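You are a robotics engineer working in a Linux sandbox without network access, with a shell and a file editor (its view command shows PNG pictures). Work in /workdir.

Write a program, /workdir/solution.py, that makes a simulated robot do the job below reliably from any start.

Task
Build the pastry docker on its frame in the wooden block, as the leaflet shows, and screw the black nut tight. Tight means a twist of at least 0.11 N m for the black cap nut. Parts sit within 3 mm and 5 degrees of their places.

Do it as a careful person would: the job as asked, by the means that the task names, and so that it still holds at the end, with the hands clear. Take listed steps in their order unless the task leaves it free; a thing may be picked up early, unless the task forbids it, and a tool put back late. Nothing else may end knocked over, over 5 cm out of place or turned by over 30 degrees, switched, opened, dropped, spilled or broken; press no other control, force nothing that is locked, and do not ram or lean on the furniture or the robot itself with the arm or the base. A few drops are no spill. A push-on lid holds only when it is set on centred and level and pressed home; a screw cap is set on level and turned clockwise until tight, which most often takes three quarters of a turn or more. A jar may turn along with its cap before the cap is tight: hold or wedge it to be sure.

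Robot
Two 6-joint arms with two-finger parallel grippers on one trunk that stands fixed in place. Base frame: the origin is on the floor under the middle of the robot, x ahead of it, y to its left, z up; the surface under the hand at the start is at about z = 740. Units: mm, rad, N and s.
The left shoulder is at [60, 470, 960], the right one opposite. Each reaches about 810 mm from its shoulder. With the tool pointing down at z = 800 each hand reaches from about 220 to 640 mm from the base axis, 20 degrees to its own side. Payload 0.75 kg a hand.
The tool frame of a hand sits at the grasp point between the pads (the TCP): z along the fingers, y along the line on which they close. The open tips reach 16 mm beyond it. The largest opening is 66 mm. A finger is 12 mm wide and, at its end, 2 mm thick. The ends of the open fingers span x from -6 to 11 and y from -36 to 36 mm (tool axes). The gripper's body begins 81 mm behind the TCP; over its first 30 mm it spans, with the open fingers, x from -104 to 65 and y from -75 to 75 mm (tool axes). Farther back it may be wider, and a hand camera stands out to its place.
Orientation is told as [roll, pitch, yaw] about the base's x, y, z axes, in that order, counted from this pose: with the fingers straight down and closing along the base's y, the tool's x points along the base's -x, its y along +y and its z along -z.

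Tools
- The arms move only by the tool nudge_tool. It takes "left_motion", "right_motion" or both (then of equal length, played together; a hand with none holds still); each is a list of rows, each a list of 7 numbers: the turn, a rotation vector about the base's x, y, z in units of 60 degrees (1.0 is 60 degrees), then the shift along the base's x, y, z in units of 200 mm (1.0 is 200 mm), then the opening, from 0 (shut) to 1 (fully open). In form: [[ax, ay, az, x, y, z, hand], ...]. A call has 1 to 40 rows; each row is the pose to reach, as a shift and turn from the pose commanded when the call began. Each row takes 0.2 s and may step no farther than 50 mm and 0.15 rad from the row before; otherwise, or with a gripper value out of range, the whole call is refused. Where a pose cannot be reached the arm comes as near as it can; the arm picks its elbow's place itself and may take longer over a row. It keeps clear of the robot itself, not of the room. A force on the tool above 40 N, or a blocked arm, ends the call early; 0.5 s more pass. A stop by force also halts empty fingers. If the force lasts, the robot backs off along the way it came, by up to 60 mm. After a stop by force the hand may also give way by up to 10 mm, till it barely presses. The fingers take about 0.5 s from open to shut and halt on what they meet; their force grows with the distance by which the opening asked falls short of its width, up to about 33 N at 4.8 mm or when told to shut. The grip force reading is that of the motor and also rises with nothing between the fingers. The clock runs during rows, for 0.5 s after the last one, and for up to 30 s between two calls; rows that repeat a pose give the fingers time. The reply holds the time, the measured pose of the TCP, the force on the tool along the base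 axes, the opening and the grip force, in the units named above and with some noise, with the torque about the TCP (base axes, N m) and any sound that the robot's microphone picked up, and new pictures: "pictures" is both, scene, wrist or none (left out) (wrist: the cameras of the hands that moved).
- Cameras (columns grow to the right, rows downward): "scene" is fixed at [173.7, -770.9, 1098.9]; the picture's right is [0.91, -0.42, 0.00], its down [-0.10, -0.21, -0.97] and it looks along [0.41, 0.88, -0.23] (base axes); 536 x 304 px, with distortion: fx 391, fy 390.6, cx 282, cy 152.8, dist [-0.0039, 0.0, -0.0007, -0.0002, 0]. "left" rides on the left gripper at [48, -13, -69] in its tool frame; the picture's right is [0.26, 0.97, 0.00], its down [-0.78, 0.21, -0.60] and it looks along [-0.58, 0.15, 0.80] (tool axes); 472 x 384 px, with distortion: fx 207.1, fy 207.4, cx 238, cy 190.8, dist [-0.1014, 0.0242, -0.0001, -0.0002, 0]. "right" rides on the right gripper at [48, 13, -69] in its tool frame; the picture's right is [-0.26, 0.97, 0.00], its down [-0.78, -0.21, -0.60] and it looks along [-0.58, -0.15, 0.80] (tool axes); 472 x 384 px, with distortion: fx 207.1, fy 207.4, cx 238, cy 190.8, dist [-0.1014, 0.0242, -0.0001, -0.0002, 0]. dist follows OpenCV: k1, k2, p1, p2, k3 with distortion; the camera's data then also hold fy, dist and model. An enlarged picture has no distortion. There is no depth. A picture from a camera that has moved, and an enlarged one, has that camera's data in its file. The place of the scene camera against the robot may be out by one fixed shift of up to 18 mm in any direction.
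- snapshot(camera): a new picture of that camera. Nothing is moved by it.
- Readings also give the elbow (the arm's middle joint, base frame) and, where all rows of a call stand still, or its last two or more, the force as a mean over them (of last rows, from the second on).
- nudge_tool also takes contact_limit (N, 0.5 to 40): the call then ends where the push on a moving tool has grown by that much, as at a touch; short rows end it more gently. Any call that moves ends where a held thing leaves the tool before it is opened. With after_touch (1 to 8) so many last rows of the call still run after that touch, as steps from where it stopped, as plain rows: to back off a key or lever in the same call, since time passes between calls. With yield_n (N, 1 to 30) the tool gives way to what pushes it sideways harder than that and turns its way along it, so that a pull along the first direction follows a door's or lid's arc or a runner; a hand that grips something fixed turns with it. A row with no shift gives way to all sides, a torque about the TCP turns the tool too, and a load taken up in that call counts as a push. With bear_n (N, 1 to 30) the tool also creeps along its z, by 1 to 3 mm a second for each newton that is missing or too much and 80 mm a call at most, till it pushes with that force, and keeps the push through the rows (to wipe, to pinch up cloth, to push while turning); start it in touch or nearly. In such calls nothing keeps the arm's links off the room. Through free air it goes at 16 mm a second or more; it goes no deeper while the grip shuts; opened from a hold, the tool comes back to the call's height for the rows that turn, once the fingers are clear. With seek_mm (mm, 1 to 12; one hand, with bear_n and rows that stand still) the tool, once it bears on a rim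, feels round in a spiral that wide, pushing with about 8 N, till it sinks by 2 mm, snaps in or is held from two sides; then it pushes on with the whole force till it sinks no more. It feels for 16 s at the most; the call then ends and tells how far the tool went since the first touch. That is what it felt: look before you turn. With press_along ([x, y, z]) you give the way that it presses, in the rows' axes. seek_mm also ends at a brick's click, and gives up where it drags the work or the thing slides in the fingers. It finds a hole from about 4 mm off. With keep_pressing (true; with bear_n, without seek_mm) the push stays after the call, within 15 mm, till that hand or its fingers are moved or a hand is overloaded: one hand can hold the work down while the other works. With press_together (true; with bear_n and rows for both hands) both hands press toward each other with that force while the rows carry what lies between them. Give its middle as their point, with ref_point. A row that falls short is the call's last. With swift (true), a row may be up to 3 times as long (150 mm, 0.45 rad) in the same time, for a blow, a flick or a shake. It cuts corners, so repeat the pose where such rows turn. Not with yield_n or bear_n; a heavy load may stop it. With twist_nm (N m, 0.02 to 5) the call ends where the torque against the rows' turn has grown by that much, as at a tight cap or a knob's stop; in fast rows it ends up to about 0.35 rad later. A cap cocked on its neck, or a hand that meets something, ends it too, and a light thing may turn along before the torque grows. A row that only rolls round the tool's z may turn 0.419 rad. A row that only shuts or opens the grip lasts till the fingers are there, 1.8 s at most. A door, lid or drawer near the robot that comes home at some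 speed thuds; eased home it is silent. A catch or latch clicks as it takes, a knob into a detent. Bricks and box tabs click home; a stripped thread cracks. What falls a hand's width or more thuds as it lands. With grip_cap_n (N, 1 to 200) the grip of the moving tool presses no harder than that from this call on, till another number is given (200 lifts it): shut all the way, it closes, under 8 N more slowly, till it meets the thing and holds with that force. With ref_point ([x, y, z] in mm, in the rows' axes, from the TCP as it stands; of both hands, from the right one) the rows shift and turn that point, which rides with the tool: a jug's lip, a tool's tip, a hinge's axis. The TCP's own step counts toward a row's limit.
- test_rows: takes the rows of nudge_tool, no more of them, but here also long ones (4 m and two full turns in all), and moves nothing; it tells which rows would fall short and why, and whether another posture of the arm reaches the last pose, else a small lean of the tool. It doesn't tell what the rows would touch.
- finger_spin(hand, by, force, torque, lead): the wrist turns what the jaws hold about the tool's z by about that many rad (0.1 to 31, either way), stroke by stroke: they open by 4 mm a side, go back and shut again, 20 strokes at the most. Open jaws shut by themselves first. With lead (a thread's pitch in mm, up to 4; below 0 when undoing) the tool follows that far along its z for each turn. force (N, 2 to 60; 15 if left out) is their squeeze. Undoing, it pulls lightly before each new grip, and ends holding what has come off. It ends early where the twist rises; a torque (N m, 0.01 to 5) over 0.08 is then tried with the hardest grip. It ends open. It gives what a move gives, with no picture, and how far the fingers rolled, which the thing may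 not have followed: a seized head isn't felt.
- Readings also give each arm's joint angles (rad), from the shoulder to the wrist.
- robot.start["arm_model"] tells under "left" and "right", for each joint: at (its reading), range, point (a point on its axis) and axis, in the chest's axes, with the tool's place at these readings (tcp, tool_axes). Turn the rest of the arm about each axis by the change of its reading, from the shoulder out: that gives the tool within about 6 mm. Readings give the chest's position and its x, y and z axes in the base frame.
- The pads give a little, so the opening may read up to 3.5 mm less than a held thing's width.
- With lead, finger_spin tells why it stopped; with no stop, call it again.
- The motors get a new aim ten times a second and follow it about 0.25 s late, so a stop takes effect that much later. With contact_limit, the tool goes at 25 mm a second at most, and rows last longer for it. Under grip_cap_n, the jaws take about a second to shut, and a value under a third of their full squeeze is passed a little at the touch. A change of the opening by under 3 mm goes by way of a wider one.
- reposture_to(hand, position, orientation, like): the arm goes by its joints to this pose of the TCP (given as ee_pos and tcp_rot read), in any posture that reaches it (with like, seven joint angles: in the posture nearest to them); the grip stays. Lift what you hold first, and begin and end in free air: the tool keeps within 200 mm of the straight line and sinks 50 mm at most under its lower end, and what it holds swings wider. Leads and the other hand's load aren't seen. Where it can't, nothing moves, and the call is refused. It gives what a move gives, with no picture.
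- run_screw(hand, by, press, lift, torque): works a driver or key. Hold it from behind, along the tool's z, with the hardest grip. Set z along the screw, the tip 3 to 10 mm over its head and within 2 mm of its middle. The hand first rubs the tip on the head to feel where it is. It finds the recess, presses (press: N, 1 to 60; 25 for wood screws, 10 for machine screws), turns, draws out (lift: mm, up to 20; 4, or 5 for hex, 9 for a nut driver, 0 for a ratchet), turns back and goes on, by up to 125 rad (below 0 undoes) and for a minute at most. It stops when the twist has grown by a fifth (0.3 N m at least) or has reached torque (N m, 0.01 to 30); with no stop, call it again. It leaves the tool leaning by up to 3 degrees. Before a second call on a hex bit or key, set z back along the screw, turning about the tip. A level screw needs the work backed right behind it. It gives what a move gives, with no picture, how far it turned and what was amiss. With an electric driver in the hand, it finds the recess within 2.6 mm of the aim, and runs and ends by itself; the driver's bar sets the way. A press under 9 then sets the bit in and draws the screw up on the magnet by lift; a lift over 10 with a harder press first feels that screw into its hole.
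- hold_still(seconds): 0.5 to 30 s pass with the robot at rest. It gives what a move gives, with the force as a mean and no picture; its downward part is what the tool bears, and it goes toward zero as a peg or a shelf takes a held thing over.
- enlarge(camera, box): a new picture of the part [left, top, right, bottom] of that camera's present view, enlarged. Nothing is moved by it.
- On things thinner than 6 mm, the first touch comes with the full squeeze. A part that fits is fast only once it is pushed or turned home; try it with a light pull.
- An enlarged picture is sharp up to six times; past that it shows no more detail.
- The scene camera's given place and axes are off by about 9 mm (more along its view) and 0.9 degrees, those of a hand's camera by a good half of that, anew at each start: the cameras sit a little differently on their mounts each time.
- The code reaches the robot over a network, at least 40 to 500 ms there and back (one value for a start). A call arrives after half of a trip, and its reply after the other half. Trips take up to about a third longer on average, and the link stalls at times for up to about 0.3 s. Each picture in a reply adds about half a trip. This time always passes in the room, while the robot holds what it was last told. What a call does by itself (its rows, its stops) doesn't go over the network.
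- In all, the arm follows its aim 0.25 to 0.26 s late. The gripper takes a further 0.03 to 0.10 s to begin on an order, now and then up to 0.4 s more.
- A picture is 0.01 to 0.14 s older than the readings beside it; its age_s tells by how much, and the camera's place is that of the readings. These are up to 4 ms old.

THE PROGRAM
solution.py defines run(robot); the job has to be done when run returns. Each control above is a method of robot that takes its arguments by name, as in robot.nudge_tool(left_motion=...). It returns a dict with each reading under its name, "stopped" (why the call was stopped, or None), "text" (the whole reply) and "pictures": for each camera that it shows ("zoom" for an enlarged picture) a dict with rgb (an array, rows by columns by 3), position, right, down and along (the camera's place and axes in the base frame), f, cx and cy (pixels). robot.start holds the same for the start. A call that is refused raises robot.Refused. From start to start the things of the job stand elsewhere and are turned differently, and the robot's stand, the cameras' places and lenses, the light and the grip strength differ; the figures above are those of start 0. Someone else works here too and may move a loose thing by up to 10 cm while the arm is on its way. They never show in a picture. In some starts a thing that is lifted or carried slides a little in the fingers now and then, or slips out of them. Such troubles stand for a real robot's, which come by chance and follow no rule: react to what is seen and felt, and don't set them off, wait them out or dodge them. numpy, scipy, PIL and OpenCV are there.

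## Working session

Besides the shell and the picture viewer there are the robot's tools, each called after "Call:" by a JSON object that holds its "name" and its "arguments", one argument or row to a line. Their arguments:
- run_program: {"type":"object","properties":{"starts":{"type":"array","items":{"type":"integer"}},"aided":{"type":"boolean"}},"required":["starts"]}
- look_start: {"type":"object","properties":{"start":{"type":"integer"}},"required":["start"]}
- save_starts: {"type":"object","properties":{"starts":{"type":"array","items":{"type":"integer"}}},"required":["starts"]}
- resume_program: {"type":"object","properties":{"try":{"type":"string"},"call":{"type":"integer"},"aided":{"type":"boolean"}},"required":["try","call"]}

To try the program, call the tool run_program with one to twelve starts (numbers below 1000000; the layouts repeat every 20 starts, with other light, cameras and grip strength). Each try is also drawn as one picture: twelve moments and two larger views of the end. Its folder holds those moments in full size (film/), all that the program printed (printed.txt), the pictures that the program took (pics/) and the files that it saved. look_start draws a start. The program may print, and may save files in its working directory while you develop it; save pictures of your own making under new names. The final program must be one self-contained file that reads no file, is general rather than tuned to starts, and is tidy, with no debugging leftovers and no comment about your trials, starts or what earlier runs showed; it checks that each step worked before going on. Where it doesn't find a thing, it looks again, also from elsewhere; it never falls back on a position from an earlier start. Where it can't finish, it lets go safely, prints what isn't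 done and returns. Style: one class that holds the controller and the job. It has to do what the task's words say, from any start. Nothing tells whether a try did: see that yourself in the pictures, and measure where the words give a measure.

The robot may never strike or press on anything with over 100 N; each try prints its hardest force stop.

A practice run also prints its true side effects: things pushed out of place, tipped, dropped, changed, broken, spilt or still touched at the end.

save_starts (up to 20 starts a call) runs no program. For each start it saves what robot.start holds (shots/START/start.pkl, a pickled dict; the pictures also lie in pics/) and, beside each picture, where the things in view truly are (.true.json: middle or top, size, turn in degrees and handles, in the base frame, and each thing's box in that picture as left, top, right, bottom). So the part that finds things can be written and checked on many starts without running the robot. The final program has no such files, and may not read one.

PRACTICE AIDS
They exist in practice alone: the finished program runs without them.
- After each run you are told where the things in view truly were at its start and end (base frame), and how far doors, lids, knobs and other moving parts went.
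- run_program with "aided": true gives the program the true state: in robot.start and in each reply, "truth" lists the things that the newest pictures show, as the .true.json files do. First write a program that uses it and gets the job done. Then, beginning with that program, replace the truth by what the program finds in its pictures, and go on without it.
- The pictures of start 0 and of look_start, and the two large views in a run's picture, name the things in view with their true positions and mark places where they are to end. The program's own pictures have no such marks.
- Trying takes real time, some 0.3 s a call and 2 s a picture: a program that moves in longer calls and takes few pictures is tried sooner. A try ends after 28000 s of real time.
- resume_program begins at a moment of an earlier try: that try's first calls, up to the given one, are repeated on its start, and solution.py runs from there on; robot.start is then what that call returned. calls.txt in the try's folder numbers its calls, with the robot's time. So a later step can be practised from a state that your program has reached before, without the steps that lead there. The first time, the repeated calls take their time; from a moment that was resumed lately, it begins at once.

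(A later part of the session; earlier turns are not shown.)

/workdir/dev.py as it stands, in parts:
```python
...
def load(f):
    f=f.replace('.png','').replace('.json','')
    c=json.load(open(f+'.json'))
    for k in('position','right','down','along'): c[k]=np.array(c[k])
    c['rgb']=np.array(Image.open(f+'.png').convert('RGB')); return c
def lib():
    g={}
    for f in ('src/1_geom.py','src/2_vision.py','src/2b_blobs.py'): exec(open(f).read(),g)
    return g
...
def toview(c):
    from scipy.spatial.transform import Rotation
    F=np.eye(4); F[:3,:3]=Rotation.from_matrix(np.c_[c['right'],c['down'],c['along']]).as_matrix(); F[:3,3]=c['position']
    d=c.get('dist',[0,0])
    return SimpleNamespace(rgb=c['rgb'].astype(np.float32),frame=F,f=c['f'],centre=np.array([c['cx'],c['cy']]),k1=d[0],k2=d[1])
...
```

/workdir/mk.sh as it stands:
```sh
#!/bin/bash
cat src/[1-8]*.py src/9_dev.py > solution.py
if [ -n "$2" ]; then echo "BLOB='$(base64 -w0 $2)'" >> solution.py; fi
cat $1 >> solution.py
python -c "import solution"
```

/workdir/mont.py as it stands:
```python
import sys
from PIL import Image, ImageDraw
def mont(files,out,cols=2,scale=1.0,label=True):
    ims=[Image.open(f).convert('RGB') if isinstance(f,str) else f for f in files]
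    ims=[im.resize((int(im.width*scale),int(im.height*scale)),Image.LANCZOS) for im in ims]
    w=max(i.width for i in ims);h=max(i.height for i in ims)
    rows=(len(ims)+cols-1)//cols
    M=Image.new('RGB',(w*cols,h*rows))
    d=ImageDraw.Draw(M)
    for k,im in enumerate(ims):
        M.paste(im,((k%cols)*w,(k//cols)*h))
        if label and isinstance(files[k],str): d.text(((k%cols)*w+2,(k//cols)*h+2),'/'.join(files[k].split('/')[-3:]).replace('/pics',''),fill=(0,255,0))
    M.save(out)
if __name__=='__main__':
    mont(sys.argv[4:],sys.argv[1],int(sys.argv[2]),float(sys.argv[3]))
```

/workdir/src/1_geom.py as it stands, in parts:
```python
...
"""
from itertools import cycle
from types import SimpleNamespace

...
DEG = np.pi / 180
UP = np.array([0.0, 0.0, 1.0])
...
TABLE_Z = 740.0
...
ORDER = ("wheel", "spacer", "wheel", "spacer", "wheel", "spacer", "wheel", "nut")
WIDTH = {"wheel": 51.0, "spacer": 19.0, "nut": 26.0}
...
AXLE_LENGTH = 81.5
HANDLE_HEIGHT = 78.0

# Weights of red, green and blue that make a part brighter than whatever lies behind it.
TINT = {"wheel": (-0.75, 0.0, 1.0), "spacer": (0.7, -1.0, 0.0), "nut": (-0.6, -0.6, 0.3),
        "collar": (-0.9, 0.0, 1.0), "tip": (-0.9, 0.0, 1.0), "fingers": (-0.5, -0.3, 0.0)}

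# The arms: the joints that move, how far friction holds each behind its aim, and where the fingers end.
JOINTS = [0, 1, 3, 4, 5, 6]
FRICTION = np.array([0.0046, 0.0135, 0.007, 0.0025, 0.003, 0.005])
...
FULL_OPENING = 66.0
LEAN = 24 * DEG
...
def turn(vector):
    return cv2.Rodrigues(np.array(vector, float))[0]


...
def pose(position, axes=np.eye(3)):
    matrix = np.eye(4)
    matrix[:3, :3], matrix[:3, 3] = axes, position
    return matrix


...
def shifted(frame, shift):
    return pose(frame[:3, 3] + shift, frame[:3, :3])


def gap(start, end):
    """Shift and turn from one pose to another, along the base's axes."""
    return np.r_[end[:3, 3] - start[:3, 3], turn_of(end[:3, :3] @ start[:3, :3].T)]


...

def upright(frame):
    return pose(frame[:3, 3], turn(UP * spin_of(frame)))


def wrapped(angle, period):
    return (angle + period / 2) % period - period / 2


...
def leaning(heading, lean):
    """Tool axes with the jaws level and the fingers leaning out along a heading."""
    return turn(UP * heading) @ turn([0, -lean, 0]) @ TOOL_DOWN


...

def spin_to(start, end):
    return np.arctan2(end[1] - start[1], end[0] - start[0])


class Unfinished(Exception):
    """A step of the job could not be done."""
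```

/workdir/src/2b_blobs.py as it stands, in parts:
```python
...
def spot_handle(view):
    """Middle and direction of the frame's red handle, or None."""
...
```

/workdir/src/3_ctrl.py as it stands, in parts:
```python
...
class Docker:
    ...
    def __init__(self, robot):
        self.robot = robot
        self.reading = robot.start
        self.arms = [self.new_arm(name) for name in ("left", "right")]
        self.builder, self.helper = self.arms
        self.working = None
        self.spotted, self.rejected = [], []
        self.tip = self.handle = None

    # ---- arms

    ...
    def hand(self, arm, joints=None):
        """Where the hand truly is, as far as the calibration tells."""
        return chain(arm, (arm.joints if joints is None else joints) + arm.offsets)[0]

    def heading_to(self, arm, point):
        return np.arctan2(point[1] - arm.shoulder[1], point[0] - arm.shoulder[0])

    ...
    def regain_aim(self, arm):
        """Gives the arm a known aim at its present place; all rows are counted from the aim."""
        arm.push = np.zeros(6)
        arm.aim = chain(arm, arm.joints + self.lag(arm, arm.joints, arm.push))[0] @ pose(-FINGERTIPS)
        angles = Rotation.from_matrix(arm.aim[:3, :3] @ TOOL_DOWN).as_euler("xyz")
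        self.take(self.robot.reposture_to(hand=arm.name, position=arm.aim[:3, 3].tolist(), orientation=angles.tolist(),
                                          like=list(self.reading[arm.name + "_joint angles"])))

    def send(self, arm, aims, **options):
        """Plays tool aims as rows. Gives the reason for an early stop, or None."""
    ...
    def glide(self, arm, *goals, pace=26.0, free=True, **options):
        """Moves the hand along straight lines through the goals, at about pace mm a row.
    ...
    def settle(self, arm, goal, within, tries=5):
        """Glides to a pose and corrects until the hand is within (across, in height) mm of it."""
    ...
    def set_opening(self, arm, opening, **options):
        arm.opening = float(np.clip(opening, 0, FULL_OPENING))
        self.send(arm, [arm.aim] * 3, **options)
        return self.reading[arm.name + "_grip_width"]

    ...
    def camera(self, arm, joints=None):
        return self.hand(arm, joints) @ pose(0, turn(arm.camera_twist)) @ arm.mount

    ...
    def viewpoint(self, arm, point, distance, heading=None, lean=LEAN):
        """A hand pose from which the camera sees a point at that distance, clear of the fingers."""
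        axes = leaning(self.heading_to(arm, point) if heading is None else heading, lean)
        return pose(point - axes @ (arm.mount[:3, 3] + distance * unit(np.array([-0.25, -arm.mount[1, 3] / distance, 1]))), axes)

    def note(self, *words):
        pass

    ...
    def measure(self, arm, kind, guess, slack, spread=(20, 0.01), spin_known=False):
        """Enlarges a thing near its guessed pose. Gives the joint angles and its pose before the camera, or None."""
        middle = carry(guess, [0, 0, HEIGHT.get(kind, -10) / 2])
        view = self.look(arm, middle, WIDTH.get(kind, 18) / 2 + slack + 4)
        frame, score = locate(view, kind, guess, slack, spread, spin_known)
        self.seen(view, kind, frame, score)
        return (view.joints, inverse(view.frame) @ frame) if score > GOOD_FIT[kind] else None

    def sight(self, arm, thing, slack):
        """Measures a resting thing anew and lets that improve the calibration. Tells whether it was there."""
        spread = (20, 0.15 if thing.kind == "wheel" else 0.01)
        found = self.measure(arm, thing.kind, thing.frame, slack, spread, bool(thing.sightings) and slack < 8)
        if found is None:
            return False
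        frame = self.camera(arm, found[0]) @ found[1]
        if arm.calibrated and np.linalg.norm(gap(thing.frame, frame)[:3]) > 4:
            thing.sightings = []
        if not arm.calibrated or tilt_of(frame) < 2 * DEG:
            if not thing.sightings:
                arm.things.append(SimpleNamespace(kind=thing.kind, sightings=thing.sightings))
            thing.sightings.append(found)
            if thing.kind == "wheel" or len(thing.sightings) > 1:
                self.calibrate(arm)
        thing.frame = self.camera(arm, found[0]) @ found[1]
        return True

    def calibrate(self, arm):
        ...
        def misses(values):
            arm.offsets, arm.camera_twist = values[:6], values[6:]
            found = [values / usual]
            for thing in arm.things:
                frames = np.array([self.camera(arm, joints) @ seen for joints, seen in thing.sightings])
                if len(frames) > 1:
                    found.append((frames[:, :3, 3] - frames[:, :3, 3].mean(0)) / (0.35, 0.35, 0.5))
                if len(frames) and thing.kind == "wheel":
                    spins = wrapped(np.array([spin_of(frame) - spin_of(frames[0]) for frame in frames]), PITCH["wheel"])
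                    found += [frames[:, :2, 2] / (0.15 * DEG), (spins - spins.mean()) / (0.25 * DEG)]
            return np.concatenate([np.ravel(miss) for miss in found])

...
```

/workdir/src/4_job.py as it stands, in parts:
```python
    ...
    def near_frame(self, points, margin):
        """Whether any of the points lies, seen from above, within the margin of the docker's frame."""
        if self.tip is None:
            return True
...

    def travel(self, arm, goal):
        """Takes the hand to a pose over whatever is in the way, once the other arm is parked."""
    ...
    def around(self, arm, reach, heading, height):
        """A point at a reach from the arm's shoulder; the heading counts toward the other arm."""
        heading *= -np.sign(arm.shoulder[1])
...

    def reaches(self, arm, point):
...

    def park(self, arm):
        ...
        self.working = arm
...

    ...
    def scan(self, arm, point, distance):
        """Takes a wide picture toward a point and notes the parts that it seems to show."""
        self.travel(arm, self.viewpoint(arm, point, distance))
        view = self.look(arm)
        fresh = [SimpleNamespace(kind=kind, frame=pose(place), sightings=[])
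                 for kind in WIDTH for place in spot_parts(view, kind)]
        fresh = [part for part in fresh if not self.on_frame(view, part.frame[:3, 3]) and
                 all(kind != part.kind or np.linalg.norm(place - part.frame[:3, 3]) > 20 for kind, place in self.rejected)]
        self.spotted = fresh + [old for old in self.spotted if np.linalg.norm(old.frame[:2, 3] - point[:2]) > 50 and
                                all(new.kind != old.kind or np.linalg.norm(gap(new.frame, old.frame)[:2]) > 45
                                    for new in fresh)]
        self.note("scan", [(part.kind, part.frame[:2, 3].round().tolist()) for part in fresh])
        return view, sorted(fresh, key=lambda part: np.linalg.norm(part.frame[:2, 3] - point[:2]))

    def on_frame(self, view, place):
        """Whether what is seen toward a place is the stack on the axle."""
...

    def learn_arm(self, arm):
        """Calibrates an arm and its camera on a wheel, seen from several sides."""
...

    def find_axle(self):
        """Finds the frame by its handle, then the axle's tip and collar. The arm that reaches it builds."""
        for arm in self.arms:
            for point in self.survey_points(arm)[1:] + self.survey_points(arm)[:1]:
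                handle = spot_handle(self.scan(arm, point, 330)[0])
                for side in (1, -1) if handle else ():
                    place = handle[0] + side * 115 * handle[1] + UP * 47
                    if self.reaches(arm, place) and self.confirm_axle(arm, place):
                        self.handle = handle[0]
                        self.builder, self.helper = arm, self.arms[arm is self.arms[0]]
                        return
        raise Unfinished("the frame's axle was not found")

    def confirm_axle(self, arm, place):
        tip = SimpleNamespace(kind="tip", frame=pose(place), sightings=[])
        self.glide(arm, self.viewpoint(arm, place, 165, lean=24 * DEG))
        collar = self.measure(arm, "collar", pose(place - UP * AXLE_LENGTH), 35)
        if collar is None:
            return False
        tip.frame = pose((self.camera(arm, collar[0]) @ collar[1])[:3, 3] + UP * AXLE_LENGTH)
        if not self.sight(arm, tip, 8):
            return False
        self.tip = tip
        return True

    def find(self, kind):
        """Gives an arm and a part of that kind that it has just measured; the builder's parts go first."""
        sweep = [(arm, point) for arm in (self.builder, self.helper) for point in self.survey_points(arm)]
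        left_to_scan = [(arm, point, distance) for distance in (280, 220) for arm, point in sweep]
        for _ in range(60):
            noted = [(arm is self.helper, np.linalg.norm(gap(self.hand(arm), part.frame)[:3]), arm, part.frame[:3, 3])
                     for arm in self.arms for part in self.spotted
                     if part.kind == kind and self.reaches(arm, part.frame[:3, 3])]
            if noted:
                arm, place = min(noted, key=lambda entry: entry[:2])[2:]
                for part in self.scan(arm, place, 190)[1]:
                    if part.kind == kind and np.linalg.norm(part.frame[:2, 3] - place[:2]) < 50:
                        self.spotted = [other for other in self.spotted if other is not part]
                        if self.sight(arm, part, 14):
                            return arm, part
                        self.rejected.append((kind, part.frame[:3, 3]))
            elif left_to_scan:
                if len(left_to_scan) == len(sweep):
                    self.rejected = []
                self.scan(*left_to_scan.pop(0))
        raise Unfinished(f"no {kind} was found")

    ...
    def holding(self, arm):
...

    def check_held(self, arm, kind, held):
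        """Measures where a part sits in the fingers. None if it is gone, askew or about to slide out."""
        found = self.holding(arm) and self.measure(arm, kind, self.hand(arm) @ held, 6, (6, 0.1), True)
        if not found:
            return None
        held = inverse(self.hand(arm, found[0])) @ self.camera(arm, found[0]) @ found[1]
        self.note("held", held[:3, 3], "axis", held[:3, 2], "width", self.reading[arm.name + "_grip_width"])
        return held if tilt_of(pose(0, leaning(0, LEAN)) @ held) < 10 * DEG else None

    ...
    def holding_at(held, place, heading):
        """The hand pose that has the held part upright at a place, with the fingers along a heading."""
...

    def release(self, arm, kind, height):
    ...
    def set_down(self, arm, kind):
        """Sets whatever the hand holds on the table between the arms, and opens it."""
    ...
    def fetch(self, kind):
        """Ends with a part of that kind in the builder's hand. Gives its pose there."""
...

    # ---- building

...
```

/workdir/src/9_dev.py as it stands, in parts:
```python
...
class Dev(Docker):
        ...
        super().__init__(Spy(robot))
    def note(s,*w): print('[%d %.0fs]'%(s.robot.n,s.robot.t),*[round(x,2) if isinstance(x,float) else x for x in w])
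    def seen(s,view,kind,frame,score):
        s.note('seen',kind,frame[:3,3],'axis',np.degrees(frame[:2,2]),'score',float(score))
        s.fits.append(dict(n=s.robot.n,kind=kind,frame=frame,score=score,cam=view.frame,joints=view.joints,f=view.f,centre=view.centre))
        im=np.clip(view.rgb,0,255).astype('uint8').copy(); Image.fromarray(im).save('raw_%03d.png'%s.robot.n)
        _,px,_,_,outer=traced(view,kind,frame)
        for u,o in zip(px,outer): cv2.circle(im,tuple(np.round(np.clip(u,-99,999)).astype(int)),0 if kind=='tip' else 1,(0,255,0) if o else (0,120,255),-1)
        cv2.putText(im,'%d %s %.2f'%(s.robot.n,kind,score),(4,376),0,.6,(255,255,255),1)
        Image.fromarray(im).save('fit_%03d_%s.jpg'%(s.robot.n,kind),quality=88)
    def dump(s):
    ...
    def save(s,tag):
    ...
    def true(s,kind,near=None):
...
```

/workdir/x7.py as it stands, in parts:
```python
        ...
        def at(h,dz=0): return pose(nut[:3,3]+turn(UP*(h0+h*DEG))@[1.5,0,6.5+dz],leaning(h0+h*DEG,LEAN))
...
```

```bash
cd /workdir && cat > t4.py <<'E'
from dev import *
L=lib()
import sys
for run in sys.argv[1:]:
  for f in sorted(glob.glob(run+'/pics/*_left.png')+glob.glob(run+'/pics/*_right.png')):
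    v=toview(load(f)); out=[]
    for e in L['blobs'](v,'handle',818):
        m,s,a=cv2.minAreaRect(e)
        if max(s)>35: out.append((np.round(m).tolist(),np.round(s).tolist(),round(a)))
    d=np.array([536,-50,818])-v.frame[:3,3]
    px=L['project'](v,np.array([536,-50,818.]))
    if out or (0<px[0]<472 and 0<px[1]<384): print(f[5:],'angle',round(np.degrees(np.arctan2(np.hypot(*d[:2]),-d[2]))),'dist',round(np.linalg.norm(d)),px.round(),out)
E
python t4.py runs/012_start5 runs/012_start13 runs/010_start12 | cut -c1-230
```

```text
012_start5/pics/000_left.png angle 49 dist 414 [ 97. 196.] []
012_start5/pics/000_right.png angle 44 dist 375 [360. 181.] []
012_start5/pics/007_right.png angle 64 dist 303 [409. 148.] []
012_start5/pics/023_right.png angle 62 dist 313 [407. 132.] [([542.0, -62.0], [43.0, 11.0], 87)]
012_start5/pics/030_left.png angle 71 dist 377 [  5. 156.] [([481.0, 64.0], [22.0, 55.0], 10)]
012_start5/pics/046_left.png angle 70 dist 407 [ 10. 190.] [([479.0, 68.0], [30.0, 47.0], 34)]
012_start5/pics/048_left.png angle 64 dist 401 [264. 207.] [([531.0, -55.0], [93.0, 52.0], 80)]
012_start5/pics/051_left.png angle 71 dist 559 [190. 231.] [([475.0, 27.0], [27.0, 53.0], 45)]
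012_start5/pics/058_left.png angle 56 dist 317 [135. 168.] [([512.0, 21.0], [37.0, 13.0], 74)]
012_start5/pics/063_left.png angle 66 dist 440 [ 33. 180.] [([481.0, 51.0], [75.0, 28.0], 86)]
012_start5/pics/067_right.png angle 60 dist 367 [162. 189.] [([561.0, -10.0], [49.0, 42.0], 59)]
012_start5/pics/070_right.png angle 68 dist 499 [259. 210.] [([596.0, -16.0], [156.0, 58.0], 74)]
012_start5/pics/072_right.png angle 69 dist 504 [452. 142.] []
012_start5/pics/077_right.png angle 45 dist 256 [263. 121.] [([545.0, -36.0], [119.0, 35.0], 87)]
012_start5/pics/082_right.png angle 55 dist 316 [493.  16.] [([555.0, -62.0], [58.0, 21.0], 55)]
012_start5/pics/085_right.png angle 59 dist 353 [384. 125.] [([553.0, -22.0], [133.0, 20.0], 85)]
012_start13/pics/000_left.png angle 48 dist 485 [123. 203.] []
012_start13/pics/000_right.png angle 45 dist 385 [323. 208.] [([523.0, -67.0], [76.0, 30.0], 86)]
012_start13/pics/007_right.png angle 66 dist 292 [419. 154.] []
012_start13/pics/023_right.png angle 64 dist 306 [403. 154.] []
012_start13/pics/029_left.png angle 70 dist 378 [  4. 149.] [([606.0, -139.0], [43.0, 176.0], 17)]
012_start13/pics/045_left.png angle 67 dist 384 [ 13. 117.] [([609.0, -148.0], [44.0, 192.0], 16)]
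012_start13/pics/047_left.png angle 62 dist 393 [273. 191.] [([608.0, -109.0], [60.0, 156.0], 14)]
012_start13/pics/050_left.png angle 70 dist 547 [191. 202.] [([690.0, -183.0], [64.0, 218.0], 22)]
012_start13/pics/057_left.png angle 52 dist 305 [161. 120.] [([582.0, -104.0], [41.0, 149.0], 10)]
012_start13/pics/063_left.png angle 76 dist 330 [ 39. 177.] []
012_start13/pics/152_right.png angle 78 dist 331 [470. 206.] []
012_start13/pics/170_left.png angle 75 dist 281 [295. 239.] []
012_start13/pics/197_right.png angle 75 dist 265 [395. 215.] [([533.0, -27.0], [57.0, 19.0], 63)]
012_start13/pics/214_left.png angle 74 dist 281 [294. 235.] [([659.0, -145.0], [120.0, 247.0], 67)]
012_start13/pics/256_left.png angle 74 dist 281 [296. 238.] []
012_start13/pics/299_left.png angle 75 dist 281 [296. 238.] [([674.0, -150.0], [119.0, 271.0], 64)]
010_start12/pics/000_left.png angle 46 dist 506 [125. 196.] []
010_start12/pics/000_right.png angle 41 dist 389 [352. 174.] []
010_start12/pics/007_right.png angle 60 dist 285 [423. 145.] [([539.0, -56.0], [113.0, 33.0], 88)]
010_start12/pics/023_right.png angle 59 dist 302 [426. 141.] [([540.0, -55.0], [114.0, 34.0], 87)]
010_start12/pics/046_left.png angle 64 dist 379 [ 28. 133.] [([575.0, -110.0], [36.0, 167.0], 12)]
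010_start12/pics/048_left.png angle 58 dist 396 [279. 213.] [([538.0, -50.0], [41.0, 117.0], 13)]
010_start12/pics/054_left.png angle 74 dist 333 [ 12. 184.] []
010_start12/pics/146_right.png angle 73 dist 293 [455. 207.] []
010_start12/pics/163_left.png angle 72 dist 289 [299. 264.] []
010_start12/pics/172_left.png angle 70 dist 265 [284. 255.] []
010_start12/pics/198_left.png angle 68 dist 253 [299. 250.] []
010_start12/pics/252_left.png angle 72 dist 285 [297. 265.] []
010_start12/pics/280_right.png angle 67 dist 224 [419. 191.] []
010_start12/pics/297_left.png angle 73 dist 290 [297. 268.] []
```

```bash
cd /workdir && python - <<'E'
import re
def sub(f,a,b,n=1):
    s=open(f).read(); assert s.count(a)>=1,(f,a); 
    if n==1: assert s.count(a)==1,(f,a,s.count(a))
    open(f,'w').write(s.replace(a,b))
G,V,B,C,J='src/1_geom.py','src/2_vision.py','src/2b_blobs.py','src/3_ctrl.py','src/4_job.py'
sub(G,"from itertools import cycle\n","")
sub(G,'''


def spin_to(start, end):
    return np.arctan2(end[1] - start[1], end[0] - start[0])


class Unfinished(Exception):
    """A step of the job could not be done."""
''','''

''') if False else None
s=open(G).read()
s=s[:s.index("\n\ndef spin_to")].rstrip()+"\n\n"
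s=s.replace("def upright(frame):","def spin_to(start, end):\n    return np.arctan2(end[1] - start[1], end[0] - start[0])\n\n\ndef upright(frame):")
s=s.replace("HANDLE_HEIGHT = 78.0\n",'''HANDLE_HEIGHT = 78.0

# The nut: how far below the tip its underside lies when set on and when home, the swing of the hand
# to each side in a stroke, and the twists (N m) that it must have and that are aimed at.
NUT_SET_ON, NUT_HOME = 3.5, 9.5
STROKE = 50 * DEG
TIGHT, AIMED_TWIST = 0.11, 0.2
''')
open(G,'w').write(s)
s=open(J).read().replace("Unfinished(","RuntimeError(")
a=s.index("    def find_axle(self):"); b=s.index("    def find(self, kind):")
s=s[:a]+'''    def find_axle(self):
        """Finds the frame by its handle, then the axle at one end of it. The arm that reaches it builds."""
        self.tip = None
        for outlooks in (((690, 45), (640, 55)), ((690, 25), (690, 65), (520, 55), (520, 25), (660, 5))):
            for arm in (self.builder, self.helper):
                for reach, heading in outlooks:
                    point = self.around(arm, reach, heading * DEG, TABLE_Z + HANDLE_HEIGHT)
                    handle = spot_handle(self.scan(arm, point, 260)[0])
                    for side in (1, -1) if handle else ():
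                        place = handle[0] + side * 115 * handle[1] + UP * 47
                        if self.reaches(arm, place) and self.confirm_axle(arm, place):
                            self.handle = handle[0]
                            self.builder, self.helper = arm, self.arms[arm is self.arms[0]]
                            return
        raise RuntimeError("the frame's axle was not found")

    def confirm_axle(self, arm, place):
        """Looks for the axle's collar, or for the top wheel on it, and from there for its tip."""
        kind, depth = ("wheel", self.seat((self.level - 1) // 2 * 2)) if self.level else ("collar", self.seat(0))
        self.glide(arm, self.viewpoint(arm, place, 165))
        foot = self.measure(arm, kind, pose(place - UP * depth), 35)
        if foot is None:
            return False
        tip = SimpleNamespace(kind="tip", frame=pose(self.placed(arm, foot)[:3, 3] + UP * depth), sightings=[])
        if self.sight(arm, tip, 8) or self.sight(arm, tip, 20):
            self.tip = tip
        return self.tip is not None

'''+s[b:]
a=s.index("    # ---- building")
s=s[:a]+'''    # ---- stacking

    @staticmethod
    def seat(level):
        """How far below the tip the underside of the part at that level belongs."""
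        return AXLE_LENGTH - 10.0 * level

    def axle_heading(self, kind):
        """The fingers' heading at the axle: clear of the frame's bend, or for the nut where a stroke begins."""
        tip = self.tip.frame[:3, 3]
        heading = self.heading_to(self.builder, tip)
        if kind == "nut":
            return heading + STROKE
        return heading + np.clip(wrapped(spin_to(tip, self.handle) - heading, np.pi), -20 * DEG, 20 * DEG)

    def over_tip(self, held, height):
        place = self.tip.frame[:3, 3] + UP * height
        return self.holding_at(held, place, self.axle_heading(ORDER[self.level]))

    def from_tip(self, held):
        way = (self.hand(self.builder) @ held)[:3, 3] - self.tip.frame[:3, 3]
        self.note("from tip", way)
        return way

    def line_up(self, kind, held):
        """Measures the held part and the tip from one pose. Gives the part's pose in the hand, or None."""
        arm = self.builder
        self.travel(arm, self.over_tip(held, 40))
        self.tip.sightings = []
        if self.sight(arm, self.tip, 6) or self.sight(arm, self.tip, 25):
            return self.check_held(arm, kind, held)
        self.set_down(arm, kind)
        self.find_axle()
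        return None

    def hover(self, held):
        """Brings the held part to just above the tip, centred."""
        self.glide(self.builder, self.over_tip(held, 10))
        for _ in range(5):
            self.glide(self.builder, self.over_tip(held, 3.5), pace=4)
            way = self.from_tip(held)
            if np.hypot(*way[:2]) < 0.9 or way[2] < -1:
                break

    def slip_on(self, held, enough):
        """Lowers the held part lightly on the tip. Tells whether it sank by enough."""
        self.hover(held)
        miss = np.zeros(3)
        for depth in (5, 9):
            self.glide(self.builder, shifted(self.over_tip(held, -depth), -miss), pace=3, free=False)
            way = self.from_tip(held)
            if way[2] < -enough:
                return True
            miss[:2] = way[:2]
        return False

    def thread(self, kind, held):
        """Puts the held part on the axle, lowers it to its seat and lets go. Tells whether it got there."""
        arm = self.builder
        for _ in range(8):
            held = self.line_up(kind, held)
            if held is None:
                break
            if self.slip_on(held, 3.5):
                self.glide(arm, self.over_tip(held, -13), pace=6, free=False)
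                seen = self.check_held(arm, kind, held)
                if seen is not None and np.hypot(*self.from_tip(seen)[:2]) < 5 and self.from_tip(seen)[2] < -6:
                    self.glide(arm, self.over_tip(seen, 1 - self.seat(self.level)), pace=10, free=False)
                    self.from_tip(seen)
                    self.release(arm, kind, self.tip.frame[2, 3] + 30)
                    return True
        self.set_down(arm, kind)
        return False

    def seated(self, kind, depth):
        """Whether a part of that kind is seen on the axle, that far below the tip."""
        arm, place = self.builder, self.tip.frame[:3, 3] - UP * depth
        for side in (0, 25, -25):
            if side or np.linalg.norm(gap(self.hand(arm), self.tip.frame)[:2]) > 15:
                heading = self.axle_heading("wheel") + side * DEG
                self.travel(arm, pose(self.tip.frame[:3, 3] + UP * 30, leaning(heading, LEAN)))
            found = self.measure(arm, kind, pose(place), 5, (4, 0.02))
            if found and np.abs(self.placed(arm, found)[:3, 3] - place).max() < 4.5:
                return True
        return False

    def stack(self, kind):
        for _ in range(6):
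            threaded = self.thread(kind, self.fetch(kind))
            if self.seated(kind, self.seat(self.level)):
                return
            if threaded:
                raise RuntimeError(f"a {kind} went on the axle but is not seen at its place")
        raise RuntimeError(f"a {kind} would not go on the axle")

    # ---- the nut

    def nut_grasp(self, place, side):
        """The hand pose on the nut, swung about the axle by side (counterclockwise from above).

        The arm does not reach the axle with its fingers upright, so the leaning hand swings round it."""
        heading = self.heading_to(self.builder, place) + side
        return pose(place + turn(UP * heading) @ [1.5, 0, 6.5], leaning(heading, LEAN))

    def start_nut(self, held):
        """Sets the held nut on the tip and gives it a first stroke under a light push."""
        arm = self.builder
        for _ in range(8):
            held = self.line_up("nut", held)
            if held is None:
                break
            self.slip_on(held, 2.0)
            seen = self.check_held(arm, "nut", held)
            if seen is not None and np.hypot(*self.from_tip(seen)[:2]) < 6 and self.from_tip(seen)[2] < -2:
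                place = self.tip.frame[:3, 3] + UP * (self.from_tip(seen)[2] - 4)
                self.glide(arm, self.holding_at(seen, place, self.axle_heading("nut") - 2 * STROKE), free=False)
                return True
        self.set_down(arm, "nut")
        return False

    def regrip_nut(self, place, side, force):
        """Opens, swings back to a side, measures the nut and grips it. Gives its place, or None if it is gone."""
        arm = self.builder
        self.set_opening(arm, WIDTH["nut"] + 14)
        for back_off in (0, 10, 25):
            self.glide(arm, shifted(self.nut_grasp(place, side), UP * back_off), pace=33)
            found = self.measure(arm, "nut", pose(place), 5, (6, 0.03))
            if found and np.linalg.norm(self.placed(arm, found)[:3, 3] - place) < 8:
                place = self.placed(arm, found)[:3, 3]
                if np.abs(gap(self.hand(arm), self.nut_grasp(place, side))[:3]).max() > 2.5:
                    self.settle(arm, self.nut_grasp(place, side), (2.0, 2.0), 3)
                self.set_opening(arm, 0, grip_cap_n=force)
                self.note("nut from tip", place - self.tip.frame[:3, 3])
                return place
        return None

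    def twist(self):
        """The clockwise twist that the builder's motors read."""
        self.note("twist", self.reading[self.builder.name + "_torque"], self.reading[self.builder.name + "_wrist_force"])
        return self.reading[self.builder.name + "_torque"][2]

    def tighten(self, place, idle):
        """Turns the gripped nut on by small steps. Gives the twist that it bears, beyond the idle reading."""
        twists = [0.0, 0.0]
        for side in np.arange(17, -11, -3) * DEG:
            self.glide(self.builder, self.nut_grasp(place, side), pace=5, free=False)
            twists.append(self.twist() - idle)
            if twists[-1] > AIMED_TWIST and twists[-2] > TIGHT or min(twists[-4:]) > 1.3 * TIGHT:
                return min(twists[-2:])
        return 0.0

    def screw(self):
        """Turns the nut down stroke by stroke until it is tight. Tells whether it stayed on the axle."""
        arm, place = self.builder, self.tip.frame[:3, 3] - UP * NUT_SET_ON
        idle, resisted = [0.0], False
        for stroke in range(40):
            place = self.regrip_nut(place, 20 * DEG if resisted else STROKE, 200 if resisted else 20)
            if place is None:
                return False
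            if resisted:
                twist = self.tighten(place, np.median(idle))
                if twist > TIGHT and self.tip.frame[2, 3] - place[2] < NUT_HOME - 2.5:
                    raise RuntimeError("the nut jams before it is home")
                if twist > TIGHT:
                    print(f"The nut bears a twist of {twist:.2f} N m.")
                    return True
                resisted = False
            else:
                end = shifted(self.nut_grasp(place, -STROKE), -UP * (3 if stroke < 3 else 1))
                resisted = bool(self.glide(arm, end, pace=33, free=False, twist_nm=0.13))
                if not resisted:
                    idle.append(self.twist())
                    resisted = idle[-1] > np.median(idle) + TIGHT or stroke > 28
        raise RuntimeError("the nut does not get tight")

    def fit_nut(self):
        for _ in range(4):
            started = self.start_nut(self.fetch("nut"))
            if (started or self.seated("nut", NUT_SET_ON)) and self.screw():
                self.release(self.builder, "nut", self.tip.frame[2, 3] + 30)
                if self.seated("nut", NUT_HOME):
                    return
            self.set_opening(self.builder, FULL_OPENING, grip_cap_n=200)
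        raise RuntimeError("the nut would not go on the axle")

    # ---- the job

    def build(self):
        for arm in self.arms:
            self.regain_aim(arm)
        for arm in (self.helper, self.builder):
            self.learn_arm(arm)
        self.find_axle()
        for kind in ORDER:
            if kind == "nut":
                self.fit_nut()
            else:
                self.stack(kind)
            self.level += 1
            self.note("=== LEVEL", self.level)

    def clear_away(self):
        """Lets go of whatever is held, safely, and takes the hand away from the work."""
        arm = self.working
        if arm is None:
            return
        kind = ORDER[min(self.level, len(ORDER) - 1)]
        if self.holding(arm) and self.near_frame(self.hand(arm)[:3, 3], 12) and \\
                self.hand(arm)[2, 3] < self.tip.frame[2, 3] + 6:
            self.release(arm, kind, self.tip.frame[2, 3] + 30)
        elif self.holding(arm):
            self.set_down(arm, kind)
        self.park(arm)

    def run(self):
        try:
            self.build()
            print("The docker is built and its nut is tight.")
        except (RuntimeError, self.robot.Refused) as trouble:
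            print(f"Not done: {trouble}. Still to fit: {', '.join(ORDER[self.level:])}.")
        try:
            self.clear_away()
        except self.robot.Refused as trouble:
            print(f"Not done: the hand could not be taken clear ({trouble}).")
'''
s=s.replace("fresh = [part for part in fresh if not self.on_frame(view, part.frame[:3, 3]) and\n",
 "fresh = [part for part in fresh if self.reaches(arm, part.frame[:3, 3]) and not self.on_frame(view, part.frame[:3, 3]) and\n")
s=s.replace("self.camera(arm, found[0]) @ found[1]\n        self.note(\"held\"","self.placed(arm, found)\n        self.note(\"held\"")
open(J,'w').write(s)
sub(C,"        self.tip = self.handle = None\n","        self.tip = self.handle = None\n        self.level = 0\n")
sub(C,"        frame = self.camera(arm, found[0]) @ found[1]\n","        frame = self.placed(arm, found)\n")
sub(C,"        thing.frame = self.camera(arm, found[0]) @ found[1]\n","        thing.frame = self.placed(arm, found)\n")
sub(C,"frames = np.array([self.camera(arm, joints) @ seen for joints, seen in thing.sightings])","frames = np.array([self.placed(arm, found) for found in thing.sightings])")
sub(C,"    def sight(self","    def placed(self, arm, found):\n        \"\"\"The pose in the room of what was measured.\"\"\"\n        return self.camera(arm, found[0]) @ found[1]\n\n    def sight(self")
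sub(C,"self.send(arm, [arm.aim] * 3, **options)","self.send(arm, [arm.aim] * 2, **options)")
E
cat > x8.py <<'E'
def run(robot):
    d=Dev(robot)
    try: d.run()
    finally: d.dump()
E
python - <<'E'
s=open('/workdir/src/9_dev.py').read()
s=s.replace("        s.fits.append(","        if kind in WIDTH: s.true(kind,frame[:3,3])\n        s.fits.append(")
s=s.replace("    def note(s,*w): print(","    def note(s,*w):\n        if w[0]=='=== LEVEL': s.save('level%d'%w[1])\n        print(")
open('/workdir/src/9_dev.py','w').write(s)
E
./mk.sh x8.py
```

```text
(no output)
```

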